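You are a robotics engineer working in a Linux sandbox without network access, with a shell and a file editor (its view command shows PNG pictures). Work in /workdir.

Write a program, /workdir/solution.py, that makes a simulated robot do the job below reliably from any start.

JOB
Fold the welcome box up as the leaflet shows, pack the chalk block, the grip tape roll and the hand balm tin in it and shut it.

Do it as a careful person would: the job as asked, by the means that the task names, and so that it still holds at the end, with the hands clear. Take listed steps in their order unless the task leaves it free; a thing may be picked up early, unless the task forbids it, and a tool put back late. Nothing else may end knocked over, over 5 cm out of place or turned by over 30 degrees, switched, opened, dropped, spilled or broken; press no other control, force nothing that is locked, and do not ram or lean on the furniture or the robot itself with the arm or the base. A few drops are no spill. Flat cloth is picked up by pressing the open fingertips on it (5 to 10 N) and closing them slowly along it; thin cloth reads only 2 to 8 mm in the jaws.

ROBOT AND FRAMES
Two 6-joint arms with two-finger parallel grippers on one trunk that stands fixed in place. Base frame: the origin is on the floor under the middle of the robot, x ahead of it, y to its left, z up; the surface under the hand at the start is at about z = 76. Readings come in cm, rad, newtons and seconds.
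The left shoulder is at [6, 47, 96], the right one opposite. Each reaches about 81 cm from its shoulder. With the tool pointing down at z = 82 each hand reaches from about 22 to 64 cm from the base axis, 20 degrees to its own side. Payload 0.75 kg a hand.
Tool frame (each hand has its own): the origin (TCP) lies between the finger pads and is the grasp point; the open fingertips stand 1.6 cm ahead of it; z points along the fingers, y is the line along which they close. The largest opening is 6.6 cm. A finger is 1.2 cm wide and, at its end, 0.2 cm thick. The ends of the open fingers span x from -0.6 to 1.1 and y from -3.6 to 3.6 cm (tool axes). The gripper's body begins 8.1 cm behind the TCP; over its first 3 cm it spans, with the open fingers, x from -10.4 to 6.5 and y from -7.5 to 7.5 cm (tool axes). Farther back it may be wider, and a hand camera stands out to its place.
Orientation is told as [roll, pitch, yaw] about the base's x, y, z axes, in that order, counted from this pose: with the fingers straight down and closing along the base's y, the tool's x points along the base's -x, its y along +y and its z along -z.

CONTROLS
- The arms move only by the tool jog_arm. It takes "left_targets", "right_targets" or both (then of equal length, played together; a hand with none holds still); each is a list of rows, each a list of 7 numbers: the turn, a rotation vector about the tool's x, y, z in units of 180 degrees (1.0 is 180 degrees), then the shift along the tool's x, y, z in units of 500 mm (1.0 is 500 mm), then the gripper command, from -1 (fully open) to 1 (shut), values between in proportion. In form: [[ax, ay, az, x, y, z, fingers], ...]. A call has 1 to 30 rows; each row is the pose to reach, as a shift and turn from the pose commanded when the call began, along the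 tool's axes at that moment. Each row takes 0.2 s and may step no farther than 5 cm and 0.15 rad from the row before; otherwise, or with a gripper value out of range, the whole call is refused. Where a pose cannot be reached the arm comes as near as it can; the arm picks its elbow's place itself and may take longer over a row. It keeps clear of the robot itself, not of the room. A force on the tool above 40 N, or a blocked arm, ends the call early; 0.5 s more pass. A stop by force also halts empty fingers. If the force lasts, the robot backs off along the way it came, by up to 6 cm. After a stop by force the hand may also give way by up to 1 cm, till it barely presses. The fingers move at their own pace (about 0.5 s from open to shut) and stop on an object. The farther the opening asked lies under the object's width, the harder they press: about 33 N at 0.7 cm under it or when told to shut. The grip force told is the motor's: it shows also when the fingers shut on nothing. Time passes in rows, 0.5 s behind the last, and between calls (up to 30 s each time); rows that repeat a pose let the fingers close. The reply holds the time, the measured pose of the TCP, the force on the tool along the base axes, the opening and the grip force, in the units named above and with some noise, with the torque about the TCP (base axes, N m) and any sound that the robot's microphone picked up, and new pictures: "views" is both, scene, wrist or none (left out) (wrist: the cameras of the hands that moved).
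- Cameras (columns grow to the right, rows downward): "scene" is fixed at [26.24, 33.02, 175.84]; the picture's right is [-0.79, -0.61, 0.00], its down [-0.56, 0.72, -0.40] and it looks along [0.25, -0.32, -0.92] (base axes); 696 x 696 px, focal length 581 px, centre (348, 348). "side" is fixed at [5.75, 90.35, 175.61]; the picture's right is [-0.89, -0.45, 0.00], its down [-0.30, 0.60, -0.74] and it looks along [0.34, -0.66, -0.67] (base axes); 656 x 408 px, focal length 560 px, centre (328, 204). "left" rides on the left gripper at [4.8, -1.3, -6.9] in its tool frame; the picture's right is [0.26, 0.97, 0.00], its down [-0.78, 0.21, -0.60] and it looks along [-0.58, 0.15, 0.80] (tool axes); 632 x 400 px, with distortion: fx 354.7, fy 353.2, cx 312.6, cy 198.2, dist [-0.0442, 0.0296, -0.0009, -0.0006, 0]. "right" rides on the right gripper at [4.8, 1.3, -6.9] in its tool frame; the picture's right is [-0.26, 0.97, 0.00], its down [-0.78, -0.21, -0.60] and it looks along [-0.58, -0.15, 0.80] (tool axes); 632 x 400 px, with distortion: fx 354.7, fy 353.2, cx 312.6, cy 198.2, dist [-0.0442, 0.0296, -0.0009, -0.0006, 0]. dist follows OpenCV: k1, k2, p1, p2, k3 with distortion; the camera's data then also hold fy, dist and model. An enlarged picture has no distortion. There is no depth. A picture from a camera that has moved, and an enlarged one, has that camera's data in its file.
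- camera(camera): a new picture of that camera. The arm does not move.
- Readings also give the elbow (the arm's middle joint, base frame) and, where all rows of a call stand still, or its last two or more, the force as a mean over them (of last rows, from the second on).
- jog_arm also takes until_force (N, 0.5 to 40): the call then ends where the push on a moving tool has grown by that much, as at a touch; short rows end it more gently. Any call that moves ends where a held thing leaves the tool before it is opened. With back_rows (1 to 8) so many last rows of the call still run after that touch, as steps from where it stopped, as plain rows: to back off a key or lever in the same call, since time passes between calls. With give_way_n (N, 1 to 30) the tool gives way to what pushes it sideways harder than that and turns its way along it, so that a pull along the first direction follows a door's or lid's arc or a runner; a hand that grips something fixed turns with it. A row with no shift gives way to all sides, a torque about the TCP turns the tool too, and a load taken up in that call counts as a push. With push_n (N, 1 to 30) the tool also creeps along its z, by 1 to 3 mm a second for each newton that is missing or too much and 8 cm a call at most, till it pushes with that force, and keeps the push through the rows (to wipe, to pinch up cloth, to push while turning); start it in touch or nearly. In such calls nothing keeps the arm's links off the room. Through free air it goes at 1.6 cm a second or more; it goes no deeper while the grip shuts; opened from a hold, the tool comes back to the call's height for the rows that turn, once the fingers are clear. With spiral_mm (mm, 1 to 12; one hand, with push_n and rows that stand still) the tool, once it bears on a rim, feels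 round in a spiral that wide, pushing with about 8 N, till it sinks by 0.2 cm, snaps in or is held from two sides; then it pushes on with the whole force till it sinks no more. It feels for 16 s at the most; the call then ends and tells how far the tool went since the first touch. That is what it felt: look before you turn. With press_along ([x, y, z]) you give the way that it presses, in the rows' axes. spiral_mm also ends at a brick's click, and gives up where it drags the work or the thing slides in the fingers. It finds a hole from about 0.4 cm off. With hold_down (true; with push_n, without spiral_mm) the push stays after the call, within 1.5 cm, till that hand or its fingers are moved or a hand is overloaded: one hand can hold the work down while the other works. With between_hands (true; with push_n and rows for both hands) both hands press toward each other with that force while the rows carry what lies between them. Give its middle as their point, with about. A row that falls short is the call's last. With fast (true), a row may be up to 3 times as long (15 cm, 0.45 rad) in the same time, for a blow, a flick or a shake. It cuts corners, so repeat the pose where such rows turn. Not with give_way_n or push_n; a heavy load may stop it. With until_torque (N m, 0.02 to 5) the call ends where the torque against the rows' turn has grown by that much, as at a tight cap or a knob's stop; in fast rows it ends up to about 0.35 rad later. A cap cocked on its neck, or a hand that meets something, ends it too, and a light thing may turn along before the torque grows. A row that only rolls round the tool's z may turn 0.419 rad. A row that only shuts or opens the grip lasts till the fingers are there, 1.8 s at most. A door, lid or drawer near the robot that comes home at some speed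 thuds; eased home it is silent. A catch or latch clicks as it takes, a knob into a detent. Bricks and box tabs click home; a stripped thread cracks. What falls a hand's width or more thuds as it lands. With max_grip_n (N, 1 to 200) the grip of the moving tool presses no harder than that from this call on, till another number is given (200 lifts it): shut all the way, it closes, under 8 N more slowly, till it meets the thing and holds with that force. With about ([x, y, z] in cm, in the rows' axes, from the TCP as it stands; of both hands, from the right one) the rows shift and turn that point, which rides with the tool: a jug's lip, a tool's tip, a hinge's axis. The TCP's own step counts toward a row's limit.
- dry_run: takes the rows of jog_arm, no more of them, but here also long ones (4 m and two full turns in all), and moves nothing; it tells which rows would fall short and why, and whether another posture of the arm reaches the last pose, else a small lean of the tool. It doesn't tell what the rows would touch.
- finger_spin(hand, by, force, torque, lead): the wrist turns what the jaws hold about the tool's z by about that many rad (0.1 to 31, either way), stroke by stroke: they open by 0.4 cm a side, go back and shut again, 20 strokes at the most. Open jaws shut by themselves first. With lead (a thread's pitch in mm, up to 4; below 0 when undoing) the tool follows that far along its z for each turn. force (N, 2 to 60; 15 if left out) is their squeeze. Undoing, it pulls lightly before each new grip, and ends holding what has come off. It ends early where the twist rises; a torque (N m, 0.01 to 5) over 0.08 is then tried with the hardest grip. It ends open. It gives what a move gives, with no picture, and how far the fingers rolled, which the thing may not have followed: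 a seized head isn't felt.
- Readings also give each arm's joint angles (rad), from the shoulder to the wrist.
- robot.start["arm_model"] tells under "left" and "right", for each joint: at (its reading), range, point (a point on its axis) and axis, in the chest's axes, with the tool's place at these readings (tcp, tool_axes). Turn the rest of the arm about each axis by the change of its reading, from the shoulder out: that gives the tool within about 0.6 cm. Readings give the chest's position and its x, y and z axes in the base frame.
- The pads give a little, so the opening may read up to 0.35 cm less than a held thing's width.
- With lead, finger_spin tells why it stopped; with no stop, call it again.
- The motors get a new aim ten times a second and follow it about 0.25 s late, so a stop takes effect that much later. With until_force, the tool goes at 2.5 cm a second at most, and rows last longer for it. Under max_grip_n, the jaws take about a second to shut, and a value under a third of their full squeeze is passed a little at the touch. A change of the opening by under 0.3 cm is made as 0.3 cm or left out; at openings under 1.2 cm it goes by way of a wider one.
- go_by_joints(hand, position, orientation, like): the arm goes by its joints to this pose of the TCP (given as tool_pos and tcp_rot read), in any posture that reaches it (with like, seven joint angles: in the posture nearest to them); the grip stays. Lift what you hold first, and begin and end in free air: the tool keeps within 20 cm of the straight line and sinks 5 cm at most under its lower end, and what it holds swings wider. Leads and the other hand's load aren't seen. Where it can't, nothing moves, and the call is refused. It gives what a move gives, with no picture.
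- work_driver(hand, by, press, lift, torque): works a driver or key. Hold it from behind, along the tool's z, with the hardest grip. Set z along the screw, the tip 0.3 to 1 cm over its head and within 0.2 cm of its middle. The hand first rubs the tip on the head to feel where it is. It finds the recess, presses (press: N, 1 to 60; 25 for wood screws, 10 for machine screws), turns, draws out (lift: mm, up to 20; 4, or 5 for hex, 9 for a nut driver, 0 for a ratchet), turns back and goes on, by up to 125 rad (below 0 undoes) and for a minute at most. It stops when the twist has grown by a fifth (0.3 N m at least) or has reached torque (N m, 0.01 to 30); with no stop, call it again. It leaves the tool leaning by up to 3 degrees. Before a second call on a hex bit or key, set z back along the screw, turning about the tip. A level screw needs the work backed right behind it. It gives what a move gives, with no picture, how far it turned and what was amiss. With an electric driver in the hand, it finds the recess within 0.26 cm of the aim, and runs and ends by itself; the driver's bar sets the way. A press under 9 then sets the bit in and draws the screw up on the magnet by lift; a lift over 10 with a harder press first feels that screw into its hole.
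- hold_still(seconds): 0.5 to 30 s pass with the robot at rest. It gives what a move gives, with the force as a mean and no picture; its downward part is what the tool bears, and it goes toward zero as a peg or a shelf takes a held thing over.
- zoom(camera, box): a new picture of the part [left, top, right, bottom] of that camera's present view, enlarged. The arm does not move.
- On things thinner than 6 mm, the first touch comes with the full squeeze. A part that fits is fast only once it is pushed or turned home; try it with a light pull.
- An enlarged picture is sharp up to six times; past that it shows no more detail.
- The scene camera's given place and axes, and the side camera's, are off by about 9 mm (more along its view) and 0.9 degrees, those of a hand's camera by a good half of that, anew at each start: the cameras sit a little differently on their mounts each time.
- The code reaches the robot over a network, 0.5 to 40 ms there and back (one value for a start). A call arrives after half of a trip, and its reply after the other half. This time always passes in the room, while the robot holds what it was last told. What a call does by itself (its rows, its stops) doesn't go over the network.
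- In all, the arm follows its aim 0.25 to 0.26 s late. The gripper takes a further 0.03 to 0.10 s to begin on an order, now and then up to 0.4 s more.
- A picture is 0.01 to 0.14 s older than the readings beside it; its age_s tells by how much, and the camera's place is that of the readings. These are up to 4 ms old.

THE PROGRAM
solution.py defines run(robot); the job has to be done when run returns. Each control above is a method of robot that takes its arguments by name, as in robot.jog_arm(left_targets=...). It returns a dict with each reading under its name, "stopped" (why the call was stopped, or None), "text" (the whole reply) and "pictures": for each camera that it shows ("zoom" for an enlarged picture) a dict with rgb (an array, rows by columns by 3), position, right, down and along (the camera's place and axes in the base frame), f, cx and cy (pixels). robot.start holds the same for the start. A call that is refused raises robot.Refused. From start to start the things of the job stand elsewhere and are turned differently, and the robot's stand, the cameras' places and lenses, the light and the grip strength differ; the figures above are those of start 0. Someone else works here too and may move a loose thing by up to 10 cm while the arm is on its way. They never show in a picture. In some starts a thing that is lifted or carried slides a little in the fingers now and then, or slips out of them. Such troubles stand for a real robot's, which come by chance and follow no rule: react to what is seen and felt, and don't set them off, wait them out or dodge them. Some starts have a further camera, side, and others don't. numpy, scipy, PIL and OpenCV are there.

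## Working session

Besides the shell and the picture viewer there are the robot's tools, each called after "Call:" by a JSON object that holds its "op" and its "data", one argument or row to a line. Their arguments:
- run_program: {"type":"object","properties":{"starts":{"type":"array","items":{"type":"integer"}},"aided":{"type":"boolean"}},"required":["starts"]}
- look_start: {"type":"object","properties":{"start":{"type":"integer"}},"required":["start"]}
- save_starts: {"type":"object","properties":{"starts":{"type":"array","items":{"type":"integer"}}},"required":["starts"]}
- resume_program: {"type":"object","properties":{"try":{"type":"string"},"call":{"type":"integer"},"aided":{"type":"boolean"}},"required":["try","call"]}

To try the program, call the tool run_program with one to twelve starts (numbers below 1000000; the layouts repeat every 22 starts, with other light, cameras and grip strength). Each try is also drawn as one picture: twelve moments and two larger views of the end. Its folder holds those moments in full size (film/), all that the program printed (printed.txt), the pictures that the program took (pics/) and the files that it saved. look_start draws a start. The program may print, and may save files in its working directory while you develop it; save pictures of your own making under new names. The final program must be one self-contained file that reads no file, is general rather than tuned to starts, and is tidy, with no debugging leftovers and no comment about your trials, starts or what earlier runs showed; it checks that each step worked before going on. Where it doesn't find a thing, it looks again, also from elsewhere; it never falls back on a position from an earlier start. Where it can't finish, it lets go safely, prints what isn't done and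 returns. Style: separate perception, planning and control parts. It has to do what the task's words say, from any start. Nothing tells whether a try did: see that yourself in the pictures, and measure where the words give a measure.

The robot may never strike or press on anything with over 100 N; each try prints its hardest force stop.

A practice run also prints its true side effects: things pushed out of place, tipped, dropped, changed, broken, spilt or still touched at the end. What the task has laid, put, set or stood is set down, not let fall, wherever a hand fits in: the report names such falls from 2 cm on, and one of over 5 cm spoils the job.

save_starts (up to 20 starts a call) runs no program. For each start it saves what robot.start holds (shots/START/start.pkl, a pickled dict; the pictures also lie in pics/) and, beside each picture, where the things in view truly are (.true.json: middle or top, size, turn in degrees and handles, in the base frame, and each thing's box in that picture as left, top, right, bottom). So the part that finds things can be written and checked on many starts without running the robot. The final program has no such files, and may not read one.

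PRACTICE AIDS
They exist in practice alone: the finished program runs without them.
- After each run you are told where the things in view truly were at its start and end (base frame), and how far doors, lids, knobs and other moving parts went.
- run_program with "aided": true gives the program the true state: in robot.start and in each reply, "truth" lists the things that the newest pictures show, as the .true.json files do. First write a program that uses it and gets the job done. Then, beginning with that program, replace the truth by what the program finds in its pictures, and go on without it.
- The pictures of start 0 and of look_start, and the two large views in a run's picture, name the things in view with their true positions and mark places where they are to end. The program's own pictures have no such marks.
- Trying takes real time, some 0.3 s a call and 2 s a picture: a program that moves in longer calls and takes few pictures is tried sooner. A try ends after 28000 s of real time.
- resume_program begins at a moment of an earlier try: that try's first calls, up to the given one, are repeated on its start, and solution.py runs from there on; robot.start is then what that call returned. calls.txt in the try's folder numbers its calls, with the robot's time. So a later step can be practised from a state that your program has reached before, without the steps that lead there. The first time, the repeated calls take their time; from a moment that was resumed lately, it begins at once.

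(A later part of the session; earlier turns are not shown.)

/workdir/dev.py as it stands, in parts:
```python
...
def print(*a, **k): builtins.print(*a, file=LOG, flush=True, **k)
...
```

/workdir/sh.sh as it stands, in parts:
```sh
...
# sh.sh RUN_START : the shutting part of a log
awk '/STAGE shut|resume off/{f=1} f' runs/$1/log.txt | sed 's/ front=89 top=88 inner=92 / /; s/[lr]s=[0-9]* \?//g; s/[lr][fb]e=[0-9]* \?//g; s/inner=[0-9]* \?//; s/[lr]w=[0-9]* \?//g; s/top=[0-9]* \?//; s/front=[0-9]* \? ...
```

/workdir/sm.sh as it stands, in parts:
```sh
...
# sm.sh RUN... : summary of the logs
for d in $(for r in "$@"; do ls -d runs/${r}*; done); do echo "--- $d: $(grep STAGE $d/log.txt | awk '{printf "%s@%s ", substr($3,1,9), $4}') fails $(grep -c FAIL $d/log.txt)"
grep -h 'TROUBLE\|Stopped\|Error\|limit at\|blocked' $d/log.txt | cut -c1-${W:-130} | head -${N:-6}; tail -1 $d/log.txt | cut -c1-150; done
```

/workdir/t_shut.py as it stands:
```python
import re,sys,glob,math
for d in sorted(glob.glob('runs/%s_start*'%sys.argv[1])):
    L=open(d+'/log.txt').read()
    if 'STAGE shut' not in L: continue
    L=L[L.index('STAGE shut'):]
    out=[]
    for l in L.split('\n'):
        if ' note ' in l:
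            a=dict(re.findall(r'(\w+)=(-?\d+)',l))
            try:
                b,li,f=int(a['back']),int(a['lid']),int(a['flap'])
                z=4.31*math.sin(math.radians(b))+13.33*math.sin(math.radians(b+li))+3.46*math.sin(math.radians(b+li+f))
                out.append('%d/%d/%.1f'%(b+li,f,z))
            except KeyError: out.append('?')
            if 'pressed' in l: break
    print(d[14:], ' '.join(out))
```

```bash
cd /workdir; cat > fin.sh <<'EOF'
#!/bin/bash
# fin.sh RUN : one line a start
for d in runs/$1_start*; do L=$d/log.txt; echo "${d#runs/} $(grep STAGE $L | awk '{printf "%s ", $4}')| F$(grep -c FAIL $L) T$(grep -c TROUBLE $L) S$(grep -c 'limit at' $L) tucks $(grep -c 'note lid 62' $L) rolls $(grep -c 'note held' $L) clicks $(grep -o click $L | wc -l) | $(grep ' see ' $L | tail -1 | grep -o 'back=[0-9?]*\|lid=[0-9?]*\|flap=[0-9?]*\|| true' | tr '\n' ' ')$(grep -h 'Stopped\|Error' $L | cut -c1-80)"; done
EOF
chmod +x fin.sh; ./fin.sh 074; python3 t_shut.py 074; awk '/STAGE raise/{f=1} f' runs/074_start27/log.txt | sed 's/[lr]s=[0-9]* \?//g; s/[lr]fe=[0-9]* \?//g; s/inner=[0-9]* \?//g; s/top=[0-9]* \?//g; s/front=[0-9]* \?//g' | cut -c1-150 | head -44
```

```text
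074_start22 0 19 99 143 229 305 411 472 571 | F0 T0 S0 tucks 1 rolls 1 clicks 2 | back=87 lid=95 flap=55? | true lid=95 back=87 flap=85 
074_start27 0 19 117 189 284 356 518 | F3 T3 S0 tucks 0 rolls 1 clicks 2 | lid=49 flap=40 | true flap=38 lid=51 Stopped, as the back wall does not stay up. Not done: folding up the back wall; 
074_start29 0 20 116 160 253 325 451 512 579 | F0 T0 S0 tucks 1 rolls 1 clicks 2 | back=87 lid=94 flap=55? | true lid=95 back=87 flap=85 
074_start30 0 19 98 142 226 298 476 529 593 | F0 T0 S1 tucks 1 rolls 1 clicks 2 | back=87 lid=94 flap=48? | true lid=95 back=88 flap=85 
074_start32 0 20 119 164 257 327 463 516 582 | F0 T0 S1 tucks 1 rolls 1 clicks 2 | back=87 lid=94 flap=63? | true lid=94 back=87 flap=85 
074_start33 0 20 120 164 269 341 553 614 710 | F0 T0 S2 tucks 1 rolls 1 clicks 2 | back=87 lid=94 flap=63? | true lid=95 back=87 flap=82 
074_start34 0 20 114 188 274 346 467 540 603 | F4 T0 S1 tucks 1 rolls 1 clicks 2 | back=87 lid=94 flap=85? | true lid=95 back=88 flap=85 
074_start37 0 20 100 145 240 312 431 496 591 | F0 T0 S0 tucks 1 rolls 1 clicks 2 | back=87 lid=94 flap=55? | true lid=94 back=87 flap=86 
074_start38 0 20 112 156 226 298 386 447 530 | F0 T0 S1 tucks 1 rolls 1 clicks 2 | back=87 lid=94 flap=48? | true lid=95 back=87 flap=84 
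074_start39 0 19 99 143 243 314 423 484 563 | F1 T0 S0 tucks 1 rolls 1 clicks 2 | back=87 lid=94 flap=63? | true lid=94 back=87 flap=85 
074_start40 0 19 99 162 258 330 418 491 568 | F0 T0 S0 tucks 1 rolls 1 clicks 2 | back=87 lid=94 flap=55? | true lid=94 back=87 flap=85 
074_start43 0 20 110 155 261 334 451 540 600 | F3 T0 S2 tucks 1 rolls 1 clicks 2 | back=87 lid=95 flap=40? | true lid=95 back=87 flap=84 
22 155/47/8.6 159/110/5.6 160/112/5.4 163/112/4.7 168/115/3.7 168/115/3.7 171/126/3.3 173/91/2.5 183/86/0.2
29 151/49/9.6 157/102/6.1 158/105/5.8 164/104/4.5 169/105/3.4 169/107/3.4 170/116/3.3 177/88/1.6 182/86/0.4
30 153/46/9.2 158/108/5.8 160/108/5.4 164/105/4.5 168/106/3.6 168/110/3.6 171/118/3.1 173/90/2.5 182/86/0.4
32 155/45/8.8 158/111/5.8 161/109/5.2 164/111/4.5 169/114/3.5 168/117/3.7 171/127/3.3 173/90/2.5 180/86/0.9
33 152/50/9.3 157/94/6.2 161/99/5.2 166/94/4.1 171/91/3.0 171/91/3.0 176/89/1.8 179/87/1.1 182/84/0.4
34 156/45/8.5 160/111/5.4 161/110/5.2 166/110/4.1 169/115/3.5 169/120/3.6 169/129/3.8 172/90/2.7 182/86/0.4
37 155/45/8.8 158/109/5.8 161/110/5.2 164/114/4.5 168/116/3.7 168/118/3.7 170/125/3.5 173/91/2.5 181/87/0.6
38 154/48/8.9 158/98/5.9 161/104/5.2 164/104/4.5 171/94/2.9 171/102/2.9 174/90/2.3 177/88/1.6 180/86/0.9
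39 155/45/8.8 158/113/5.8 158/111/5.8 163/111/4.7 168/114/3.7 168/117/3.7 170/126/3.5 173/91/2.5 180/86/0.9
40 156/46/8.4 158/115/5.8 159/114/5.6 164/113/4.5 168/119/3.8 168/121/3.8 169/128/3.8 171/90/3.0 181/86/0.6
43 152/46/9.5 157/102/6.1 158/100/5.9 164/101/4.5 165/103/4.3 166/107/4.1 172/124/3.0 179/88/1.1 180/86/0.9
== STAGE raise_back 518 t1303
   520 l lag [ 0.17  0.03 -0.08] F [2.8, -2.4, 4.7] w 2.4 gf 0.0
   521 l lag [ 0.09  0.1  -0.21] F [0.1, -0.1, 4.5] w 0.2 gf 19.8
   522 l lag [ 0.09 -0.05 -0.08] F [10.8, -8.1, -6.8] w 0.2 gf 20.3
   523 l lag [ 0.04 -0.09  0.06] F [-1.2, 0.0, -7.8] w 2.4 gf 0.0
   524 l lag [-0.09 -0.04  0.11] F [-2.2, 1.6, -7.8] w 2.4 gf 0.1
526 t1323 see left ok [229 246] [43.1 25.8 -5.5] flap=58 lbe=68 lw=93 rbe=75 rw=90 | true [43.1, 25.5] -6.0  lbe=68 rbe=74 lw=92
   528 l lag [ 0.03 -0.11 -0.01] F [4.0, -2.8, 4.9] w 6.6 gf 0.1
   529 l lag [ 0.04 -0.08  0.01] F [-14.6, 6.7, 23.9] w 6.56 gf 0.1
   530 l lag [0.15 0.07 0.01] F [-8.4, 7.7, 26.2] w 4.84 gf 0.0
   531 l lag [0.21 0.06 0.02] F [-4.9, 6.8, 22.2] w 2.22 gf 0.0
532 note bent to 150 [43.2, 25.6, 76.1] -7.0 0 lbe=141 rbe=74 lw=92 
   534 l lag [-0.01 -0.26  0.05] F [9.2, -7.1, -4.1] w 6.34 gf 0.5
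   535 l lag [ 0.01 -0.07 -0.05] F [-3.3, 2.5, -8.8] w 6.6 gf 0.0
   536 l lag [-0.04 -0.07 -0.03] F [-1.9, 2.2, -8.7] w 6.6 gf 0.1
538 t1350 see left ok [357 361] [42.8 25.3 -7.6] flap=57 lbe=85 lw=92 rbe=75 rw=91 | true [42.8, 25.0] -8.0  lbe=84 lw=92 rbe=74 
   540 l lag [0.08 0.04 0.03] F [3.7, -2.4, 4.5] w 6.6 gf 0.1
   541 l lag [ 0.05  0.04 -0.02] F [6.8, -1.3, 14.9] w 6.24 gf 0.1
   542 l lag [ 0.17 -0.21 -0.03] F [-9.6, 5.3, 20.7] w 4.56 gf 0.0
   543 l lag [ 0.05  0.06 -0.03] F [-9.9, 5.7, 25.0] w 2.39 gf 0.0
544 note bent to 150 [43.6, 24.1, 76.1] -1.0 0 rbe=144 lbe=84 rw=89 
   546 l lag [ 0.   -0.31  0.02] F [15.1, -8.4, -1.1] w 6.24 gf 0.8
   547 l lag [-0.02 -0.1   0.04] F [14.1, -5.7, -5.1] w 6.6 gf 0.1
   548 l lag [-0.02 -0.03  0.06] F [-2.3, 0.8, -7.6] w 6.6 gf 0.0
550 t1379 see left ok [161 164] [43.6 24.2 -4.8] flap=55 lbe=85 lw=92 rbe=81 rw=90 | true [43.6, 24.0] -5.0  rbe=80 lbe=84 rw=89 
   552 l lag [ 0.05 -0.11  0.11] F [3.6, -1.8, 4.5] w 6.6 gf 0.0
   553 l lag [ 0.05 -0.06 -0.04] F [-15.7, 8.4, 21.9] w 5.9 gf 0.0
   554 l lag [ 0.13 -0.08 -0.01] F [-14.1, 7.4, 20.1] w 5.0 gf 0.1
   555 l lag [-0.   -0.07 -0.04] F [-10.6, 5.3, 22.4] w 2.19 gf 0.1
556 note bent to 150 [44.4, 23.5, 76.1] -1.0 0 rbe=145 lbe=84 rw=89 
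   558 l lag [ 0.05 -0.37  0.03] F [15.2, -8.6, -1.1] w 5.87 gf 0.9
   559 l lag [-0.03 -0.12  0.05] F [-2.3, 2.0, -7.8] w 6.56 gf 0.0
   560 l lag [-0.03 -0.12  0.01] F [-2.5, 1.5, -8.1] w 6.56 gf 0.0
562 t1405 see left ok [150 154] [44.5 23.4 -0.9] flap=55 lbe=85 lw=92 rbe=87 rw=90 | true [44.5, 23.2] -1.0  rbe=87 lbe=84 rw=89 
   564 l lag [ 0.06 -0.12  0.12] F [3.6, -2.4, 5.1] w 2.36 gf 0.0
   565 l lag [ 0.02 -0.1  -0.  ] F [-0.4, 0.7, 5.5] w 0.21 gf 20.2
   566 l lag [ 0.14 -0.07  0.03] F [-7.8, 8.9, 2.9] w 0.21 gf 20.1
   567 l lag [ 0.   -0.15  0.07] F [-1.6, 2.1, -8.6] w 2.41 gf 0.1
   568 l lag [-0.1  -0.13  0.04] F [-1.8, 1.6, -8.3] w 2.41 gf 0.1
570 t1424 see left ok [203 212] [ 41.1  20.  -12. ] flap=56 lbe=85 lw=93 rbe=87 rw=90 | true [41.2, 19.7] -12.0  lbe=84 rbe=86 lw=92
   574 r lag [-0.14 -0.19  0.  ] F [-13.8, -18.3, 3.0] w 0.0 gf 26.1
   575 r lag [-1.24 -1.49 -4.99] F [-1.8, -1.8, 5.3] w 0.0 gf 25.9
   576 l lag [ 0.04 -0.04 -0.01] F [-9.8, -2.0, 5.8] w 2.1 gf 0.1
   577 l lag [ 0.26 -0.06 -0.02] F [-8.8, -3.6, 6.3] w 0.2 gf 19.9
```

```bash
cd /workdir && awk '/^570 /{f=1} f' runs/074_start27/log.txt | sed 's/[lr]s=[0-9]* \?//g; s/[lr]fe=[0-9]* \?//g; s/inner=[0-9]* \?//g; s/[lr]w=[0-9]* \?//g; s/[lr]be=[0-9]* \?//g; s/front=[0-9]* \?//g' | grep -v " l lag" | cut -c1-130 | head -36; echo; for d in runs/07[14]_start*; do echo -n "${d#runs/07} "; awk '/STAGE raise/{f=1} /STAGE pack/{f=0} f' $d/log.txt | grep " r lag" | sed -n 2p | sed 's/.*lag//; s/ F.*//'; done | paste - - - 
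```

```text
570 t1424 see left ok [203 212] [ 41.1  20.  -12. ] top=88 flap=56 | true [41.2, 19.7] -12.0  top=86 
   574 r lag [-0.14 -0.19  0.  ] F [-13.8, -18.3, 3.0] w 0.0 gf 26.1
   575 r lag [-1.24 -1.49 -4.99] F [-1.8, -1.8, 5.3] w 0.0 gf 25.9
580 note raised [40.7, 18.5, 77.9] -11.0 14 flap=31 top=86 lid=94 
583 note creased [40.7, 18.6, 77.0] -11.0 7 flap=42 top=86 lid=92 
   587 r lag [0.06 0.06 0.33] F [11.5, 15.5, -2.9] w 0.0 gf 25.7
591 t1485 see left ok [232 242] [40.7 19.6 -8.1] top=88 back=5 lid=42 flap=52 | true [40.8, 19.4] -8.0  flap=46 lid=49 top=86 
593 t1490 see left ok [242 251] [40.7 19.6 -8.1] top=88 back=3 lid=44 flap=50 | true [40.8, 19.4] -8.0  flap=46 lid=49 top=86 
601 t1508 see left ok [230 243] [43.  25.7 -5.6] top=88 back=2 lid=45 flap=50 | true [43.1, 25.5] -6.0  top=86 lid=48 flap=46 
609 t1527 see left ok [208 222] [ 41.   20.  -12.1] top=88 back=2 lid=46 flap=49? | true [41.1, 19.8] -12.0  top=86 lid=48 flap=46
   613 r lag [ 0.01 -0.    0.02] F [-14.6, -18.2, 2.7] w 0.0 gf 25.6
   614 r lag [-0.36 -0.31 -1.27] F [6.6, 6.4, 20.4] w 0.0 gf 25.5
618 note raised [41.1, 20.2, 78.1] -11.0 16 flap=28 top=86 lid=93 
621 note creased [40.8, 18.5, 77.0] -10.0 6 flap=43 top=86 lid=92 
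   625 r lag [0.1  0.13 0.3 ] F [10.0, 14.9, -3.9] w 0.0 gf 25.4
629 t1582 see left ok [246 259] [40.7 19.7 -9. ] top=88 lid=48 flap=47 | true [40.8, 19.4] -9.0  flap=46 lid=49 top=86 
637 t1602 see left ok [254 259] [43.1 25.7 -5.7] top=88 lid=48 flap=46 | true [43.2, 25.4] -6.0  top=86 lid=48 flap=46 
645 t1622 see left ok [200 207] [ 40.8  20.2 -12.5] top=88 lid=47 flap=47? ? | true [40.9, 19.9] -13.0  top=86 lid=48 flap=46 
   649 r lag [ 0.01 -0.04  0.01] F [-7.9, -15.3, 6.4] w 0.0 gf 25.8
   650 r lag [-0.5  -1.13 -4.72] F [0.4, -1.0, 2.4] w 0.0 gf 26.4
654 note raised [40.7, 18.9, 78.0] -10.0 15 top=87 flap=29 lid=95 
657 note creased [40.8, 18.9, 77.1] -11.0 7 flap=39 top=87 lid=92 
   661 r lag [0.04 0.06 0.36] F [7.7, 14.3, -6.3] w 0.0 gf 25.6
665 t1678 see left ok [247 254] [40.6 19.9 -8.7] top=88 lid=48 flap=45 | true [40.6, 19.6] -9.0  flap=44 lid=50 top=87 
666 note TROUBLE the back wall does not stay up [40.6, 19.6, 76.2] -9.0 0 flap=44 lid=50 top=87 
670 t1684 see left ok [148 149] [40.6 19.9 -8.7] top=87 lid=48 flap=45? ? | true [40.6, 19.6] -9.0  top=87 
678 t1703 see left ok [246 251] [43.  25.7 -5.9] top=87 lid=49 flap=44? ? | true [43.1, 25.5] -6.0  top=87 flap=44 lid=49 
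686 t1723 see left ok [239 245] [ 41.1  19.7 -12.5] top=87 lid=48 flap=44? ? | true [41.2, 19.4] -13.0  top=87 flap=44 lid=49 
   690 r lag [-0.18 -0.13 -0.06] F [-12.8, -18.1, 3.0] w 0.0 gf 26.1
   691 r lag [-1.23 -1.47 -4.99] F [3.4, 4.0, 6.2] w 0.0 gf 25.6
695 note raised [40.9, 18.1, 78.0] -11.0 15 top=87 flap=27 lid=96 
698 note creased [40.9, 18.2, 77.0] -11.0 7 flap=38 top=87 lid=92 
   702 r lag [0.02 0.12 0.17] F [11.8, 15.7, -3.7] w 0.0 gf 26.4
706 t1778 see left ok [232 239] [40.8 19.5 -8.9] top=87 lid=50 flap=44 | true [40.8, 19.3] -9.0  flap=44 lid=51 top=87 
714 t1798 see left ok [242 251] [43.1 25.8 -5.5] top=87 lid=50 flap=44 | true [43.2, 25.5] -6.0  top=87 flap=44 lid=50 
722 t1817 see left ok [234 239] [ 41.2  19.7 -12.3] top=87 lid=49 flap=44? ? | true [41.3, 19.5] -13.0  top=87 flap=44 lid=50 

1_start1  [ 0.05 -0.15 -0.14]	1_start10 1_start13  [-0.16 -0.08 -0.26]	1_start14  [-0.37 -0.15 -0.29]
1_start19  [-0.04 -0.21 -0.47]	1_start2  [-0.04 -0.25 -0.28]	1_start20  [-0.24 -0.06 -0.12]
1_start3  [-0.2  -0.1  -0.28]	1_start4  [-0.17 -0.13 -0.16]	1_start5  [ 0.23 -0.06 -0.05]
1_start6  [0.37 0.24 0.08]	1_start9  [0.16 0.01 0.35]	4_start22  [-0.26 -0.05 -0.14]
4_start27  [-1.24 -1.49 -4.99]	4_start29  [-0.01 -0.34 -0.72]	4_start30  [-0.04 -0.16 -0.34]
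4_start32  [-0.07 -0.27 -0.39]	4_start33  [-0.55 -1.71 -4.89]	4_start34  [-0.07 -0.18 -0.06]
4_start37  [-0.41 -0.1  -0.21]	4_start38  [-0.08 -0.38 -0.64]	4_start39  [-0.15 -0.08 -0.18]
4_start40  [ 0.18 -0.31  0.1 ]	4_start43  [-0.3  -0.24 -0.65]	
```

```bash
cd /workdir && cat > bends.py <<'EOF'
import re,sys,glob
# per start: each stroke's true peak and the estimate after it
for d in sorted(glob.glob('runs/%s*'%sys.argv[1])):
    L=open(d+'/log.txt').read()
    a,b=sys.argv[2:4]
    if 'STAGE '+a not in L: continue
    L=L[L.index('STAGE '+a):]
    if 'STAGE '+b in L: L=L[:L.index('STAGE '+b)]
    out=[]; last={}
    for l in L.split('\n'):
        if 'limit at' in l: out.append('STOP')
        if 'FAIL' in l: out.append('F')
        if ' note bent' in l:
            t={k:int(v) for k,v in re.findall(r'(\w+)=(-?\d+)',l)}
            ch=[(abs(v-last.get(k,0)),k,v) for k,v in t.items()]
            m=max(ch) if ch else (0,'',0)
            out.append('%s%d'%(m[1],m[2]) if m[0]>5 else 'x')
        if ' see ' in l and '| true' in l:
            last.update({k:int(v) for k,v in re.findall(r'(\w+)=(-?\d+)',l.split('| true')[1])})
    print(d[9:], ' '.join(out))
EOF
python3 bends.py 074 fold_lid raise; python3 bends.py 074 fold_sides roll_over
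```

```text
start22 x x rw61 rw149 lw60 lw153 flap58 flap112
start27 x x x x x rw61 rw148 rw152 lw56 lw154 flap59 flap109
start29 x rw40 rw90 rw148 rw148 lw59 lw148 flap59 flap109
start30 x rw31 rw86 rw155 x STOP x lw55 lw89 lw144 lw146 x flap55 flap110
start32 x rw36 rw67 rw153 lw56 lw132 lw150 flap59 flap109
start33 x x x x x rw7 rw46 rw99 rw151 x STOP x lw60 lw148 x flap57 flap107
start34 rw21 rw90 rw150 lw57 lw140 lw154 STOP x flap51 flap111
start37 rw20 rw101 rw155 lw59 lw133 lw150 flap60 flap108
start38 rw54 rw154 lw56 lw148 flap59 flap112
start39 rw7 rw46 rw99 rw149 lw58 lw152 flap60 flap108
start40 rw60 rw145 lw55 lw150 flap60 flap111
start43 x x rw21 rw101 rw153 lw59 lw150 flap59 flap103
start22 ls58 ls92 ls139 rs59 rs98 rs139 lfe136 lbe134 rfe128 rbe142 top46 top64 top91 top72 top158 front59 front83
start27 ls60 ls96 ls135 F ls140 rs58 rs92 rs138 lfe75 F F lfe132 lbe130 rfe128 rbe142 top47 top26 top70 top86 top68 top158 front59 front93
start29 ls60 ls82 ls134 ls138 rs57 rs90 rs137 lfe140 lbe138 rfe131 rbe142 top46 top27 top78 top70 top158 front59 front88 front90
start30 ls59 ls94 ls138 rs20 rs83 rs137 lfe137 lbe136 rfe128 rbe141 top46 top60 top79 top69 top158 front58 front76
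start32 ls58 STOP ls86 ls137 ls139 rs59 rs95 rs138 lfe137 lbe137 rfe133 rbe141 top45 top62 top66 top88 top139 front60 front48 front89
start33 ls58 ls76 ls136 ls138 rs15 rs36 rs133 rs137 lfe138 lbe135 rfe130 rbe141 top42 STOP top22 top66 top80 top70 top158 front60 front80 front91
start34 ls57 ls92 ls135 F ls140 rs59 rs97 rs138 lfe106 F F F lfe129 lbe132 rfe130 rbe144 top48 top61 top81 top74 top159 front58 front80
start37 ls59 ls97 ls138 rs57 rs95 rs140 lfe138 lbe142 rfe130 rbe142 top46 top61 top78 top68 top158 front60 front74 front88
start38 ls57 ls80 ls136 ls141 rs59 rs94 rs138 lfe137 lbe132 rfe133 rbe143 top46 top63 top63 top159 front59 front94
start39 ls59 ls98 ls138 rs58 rs95 rs139 lfe139 lbe136 rfe129 rbe143 top46 top62 top76 top64 top73 top158 front60 front82 F
start40 ls56 ls94 ls140 rs59 rs98 rs139 lfe91 lfe130 lbe130 rfe128 rbe143 top48 top63 top80 top72 top159 front59 front78 front89
start43 ls59 ls87 ls138 rs58 rs96 rs140 rs138 lfe136 lbe137 rfe130 rbe141 top47 top62 top73 top71 top158 front60 front75 F front90 F F
```

```bash
cd /workdir && cat pin.py | head -20; for s in 27 33 38; do echo "-- $s"; awk '/STAGE fold_lid/{f=1} /STAGE raise/{f=0} f' runs/074_start$s/log.txt | awk '/note bent/{print a; print b; print c; print substr($0,1,55); n++; if(n>=4) exit} {a=b; b=c; c=$0}' | sed 's/ *[0-9]* l lag//' | paste - - - - | cut -c1-250 | sed 's/  */ /g; s/note bent to//'; done
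```

```text
import re,sys,glob
# pinch statistics: press reading and outcome
for d in sorted(sum((glob.glob('runs/%s*'%r) for r in sys.argv[1:]),[])):
    L=open(d+'/log.txt').read().split('\n'); out=[]; last=''
    for i,l in enumerate(L):
        if 'STAGE' in l: out.append('\n  '+l.split()[2][:9]+':')
        if ' see ' in l: last=l
        m=re.search(r'note bent to (5[5-9])\b',l)
        if m:
            F=[x for x in L[i-4:i] if ' lag ' in x]
            f=re.search(r'F \[(.*?)\]',F[-3] if len(F)>2 else F[0]).group(1); w=re.search(r' w ([\d.]+)',F[-1]).group(1)
            stop='!' if any('>>' in x for x in L[i-4:i]) else ''
            out.append('%s(%s)w%s%s'%(l.split()[0],','.join('%.0f'%float(v) for v in f.split(',')),w[:3],stop))
    print(d,' '.join(out[:] if len(out)<50 else out[:30]))
-- 27
 [-0.16 0.05 -0.05] F [13.6, 0.4, 16.2] w 6.59 gf 0.0	 [-0.21 0.07 -0.06] F [5.8, -0.9, 15.9] w 5.33 gf 6.0	 [-1.01 0.06 -1.44] F [9.2, 1.3, 3.2] w 0.0 gf 0.1	369  57 [41.4, 25.5, 76.2] -4.0 0 rbe=74 lb
 [-0.09 0.2 0.08] F [10.1, 0.9, 17.8] w 6.59 gf 0.0	 [-0.17 0.2 0.04] F [2.4, -0.9, 14.1] w 4.14 gf 6.8	 [-0.9 0.1 -1.37] F [13.8, 2.1, 0.5] w 0.06 gf 0.1	378  57 [39.4, 25.6, 76.2] -3.0 0 rbe=74 lb
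 [-0.23 0.15 -0.03] F [11.1, 0.3, 17.3] w 6.59 gf 0.1	 [-0.28 0.17 -0.02] F [10.5, 1.0, 15.9] w 5.52 gf 7.4	 [-1.13 0.11 -1.43] F [9.8, -0.5, 1.1] w 0.0 gf 16.1	387  57 [38.7, 25.4, 76.2] -2.0 0 rbe=74 lb
 [-0.02 0.12 0.14] F [12.8, -0.3, 17.1] w 6.58 gf 0.0	 [-0.32 0.17 0.04] F [6.5, -0.5, 18.1] w 2.94 gf 6.6	 [-0.85 -0.01 -1.38] F [13.4, 0.4, 1.5] w 0.0 gf 26.1	404  58 [39.9, 25.7, 76.2] -1.0 0 rbe=74 lb
-- 33
 [-0.24 0.14 -0.06] F [12.4, 0.0, 16.6] w 6.59 gf 0.1	 [-0.4 0.24 -0.1 ] F [6.2, -1.2, 16.7] w 4.39 gf 5.6	 [-0.95 0.14 -1.5 ] F [10.3, 2.4, 2.6] w 0.0 gf 25.6	354  57 [40.8, 25.3, 76.2] -3.0 0 rbe=74 lb
 [-0.06 0.08 0.05] F [10.5, 0.0, 16.6] w 6.59 gf 0.1	 [-0.27 0.16 -0.02] F [0.9, -0.5, 16.2] w 3.86 gf 5.1	 [-0.98 0.09 -1.43] F [12.5, 1.3, -0.5] w 0.0 gf 25.5	363  57 [38.5, 25.5, 76.2] -3.0 0 rbe=74 lb
 [-0.28 0.11 -0.08] F [12.8, 0.6, 17.3] w 6.59 gf 0.1	 [-0.25 0.13 -0.1 ] F [2.4, -0.3, 14.5] w 5.04 gf 6.9	 [-1.03 0.05 -1.49] F [8.5, 0.6, 3.9] w 0.0 gf 4.1	381  57 [41.6, 25.2, 76.2] -3.0 0 rbe=74 lb
 [0.17 0.15 0.15] F [13.4, 0.8, 18.7] w 6.59 gf 0.1	 [-0.11 0.23 0.03] F [2.3, 0.7, 18.4] w 2.94 gf 5.9	 [-0.85 0.04 -1.38] F [12.7, 1.1, 1.3] w 0.0 gf 19.6	390  57 [39.0, 25.3, 76.2] -2.0 0 rbe=74 lb
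-- 38
 [-0.02 0.06 0.03] F [13.3, 0.0, 16.3] w 6.6 gf 0.0	 [-0.05 0.09 0.02] F [8.4, -0.2, 14.6] w 5.92 gf 5.9	 [-0.05 0.08 -0.16] F [12.9, -0.2, 9.0] w 5.16 gf 8.2	311  57 [41.2, 25.5, 76.2] -3.0 0 rw=54 rbe
 [-0.06 0.17 -0.05] F [8.7, 1.8, 17.6] w 6.22 gf 4.8	 [-0.09 0.17 -0.12] F [-1.6, -1.4, 27.6] w 3.76 gf 0.1	 [ 0.15 0.21 -0.18] F [-5.7, -2.4, 13.9] w 1.7 gf 0.0	327  150 [41.0, 25.5, 76.2] -3.0 0 rw=154 r
 [-0.32 -0.04 0.03] F [-19.6, 1.0, 24.0] w 6.6 gf 0.3	 [ 0.02 -0.08 0.05] F [-11.9, 0.3, 22.1] w 6.08 gf 6.0	 [-0.07 -0.01 -0.1 ] F [-20.9, 1.6, 22.9] w 5.32 gf 9.1	346  57 [46.2, 25.3, 76.2] -8.0 0 lw=56 lbe
 [ 0.06 -0.09 0.05] F [-13.2, 0.9, 21.9] w 6.0 gf 9.0	 [ 0.05 -0.09 -0.06] F [-15.5, 0.5, 19.6] w 3.82 gf 0.1	 [-0.27 -0.04 -0.1 ] F [9.6, -1.7, 7.5] w 1.8 gf 0.1	357  150 [46.4, 25.4, 76.2] -8.0 0 lw=148 l
```

```bash
cd /workdir && cat > pin2.py <<'EOF'
import re,sys,glob,collections
R=collections.defaultdict(list)
for d in sorted(sum((glob.glob('runs/%s*'%r) for r in sys.argv[1:]),[])):
    L=open(d+'/log.txt').read().split('\n'); last={}; stage=''; k=0; prev=None
    for i,l in enumerate(L):
        if 'STAGE' in l: stage=l.split()[2]; k=0
        if ' see ' in l and '| true' in l: last={k_:int(v) for k_,v in re.findall(r'(\w+)=(-?\d+)',l.split('| true')[0])}
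        m=re.search(r'note bent to (5[5-9])\b',l)
        if m and stage in('fold_sides','fold_front','fold_lid_flaps'):
            F=[x for x in L[i-3:i] if ' lag ' in x]
            if len(F)<3: continue
            w=[float(re.search(r' w ([\d.]+)',f).group(1)) for f in F]
            order={'fold_sides':['side1','side2'],'fold_front':['top','front'],'fold_lid_flaps':['rw','lw','flap']}[stage]
            if stage=='fold_sides': name='side2' if max(last.get('ls',0),last.get('rs',0))>8 else 'side1'
            else: name=next((n for n in order if last.get(n,0)<8),'?')
            if name!=prev: k=0
            prev=name
            R[name].append(('' if k else '|')+'%.1f%s'%(w[1],'' if w[2]>4 else 'x')); k+=1
for n,v in R.items(): print(n,' '.join(v).replace(' |','|'))
EOF
python3 pin2.py 071 074
```

```text
side1 |6.3|6.6|6.5|6.5|6.5x|6.4|6.5|6.5|6.5|6.5|6.4x 6.5|6.4x|6.6|6.5|6.5|6.6|6.5|6.5|6.3|6.5|6.2|6.5|6.2|6.5
side2 |6.6|6.5|6.6|6.5|6.6x 5.3|6.5|6.5|6.4x|6.4|6.5|6.5|6.6|6.5|6.5|6.5|6.5x|6.5|6.5x|6.5|6.5|6.6|6.5|6.6|6.5
top |6.5|6.6|6.6|6.5|6.6|6.5|6.5|6.6|6.5|6.6|6.5|6.5|6.6|6.5|6.5|6.6|6.5|6.2|6.5|6.5|6.6|6.5|6.5|6.5
front |6.5|6.5|5.6|6.5|6.5|6.5|6.4|6.5|6.5|6.5|6.4|6.5|6.5|6.6|6.5|6.5|5.9|6.5|6.5|6.5|6.5|6.5|6.4|6.5
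rw |6.5x|6.4x 5.3|6.5x 3.6x|6.5x 5.2x 6.5|6.5|6.5|6.5x 5.8|6.4|4.9x 3.6x|6.5x 5.5|4.9x 4.0x 6.5|6.2x 5.3x 6.6|5.3x 4.1x 5.5x 2.9x 6.5x 6.5|5.9x 4.4|4.9x 3.5x|5.7x 3.9x|4.4x 3.9x 5.0x 2.9x 6.5x 5.1x 5.0|6.6|6.5x|5.9|6.5x 5.0|6.6|5.8x 4.8x 6.5x
lw |6.2|6.3|6.2|6.0|6.0|6.4|6.1|6.2|6.6|6.3|6.3|6.6|6.0|6.4|6.6x 6.2|6.1|6.5x 6.5|6.2|6.5|6.1|6.4|6.0|6.4
flap |6.5|6.6|6.6|6.6x 6.3|6.5|6.5|6.6|6.6|6.6|6.3x|6.5|6.6|6.5|6.5|6.6x 6.3|6.5|6.5x 6.5|6.2|6.5|6.5|6.5|6.6|6.6
```

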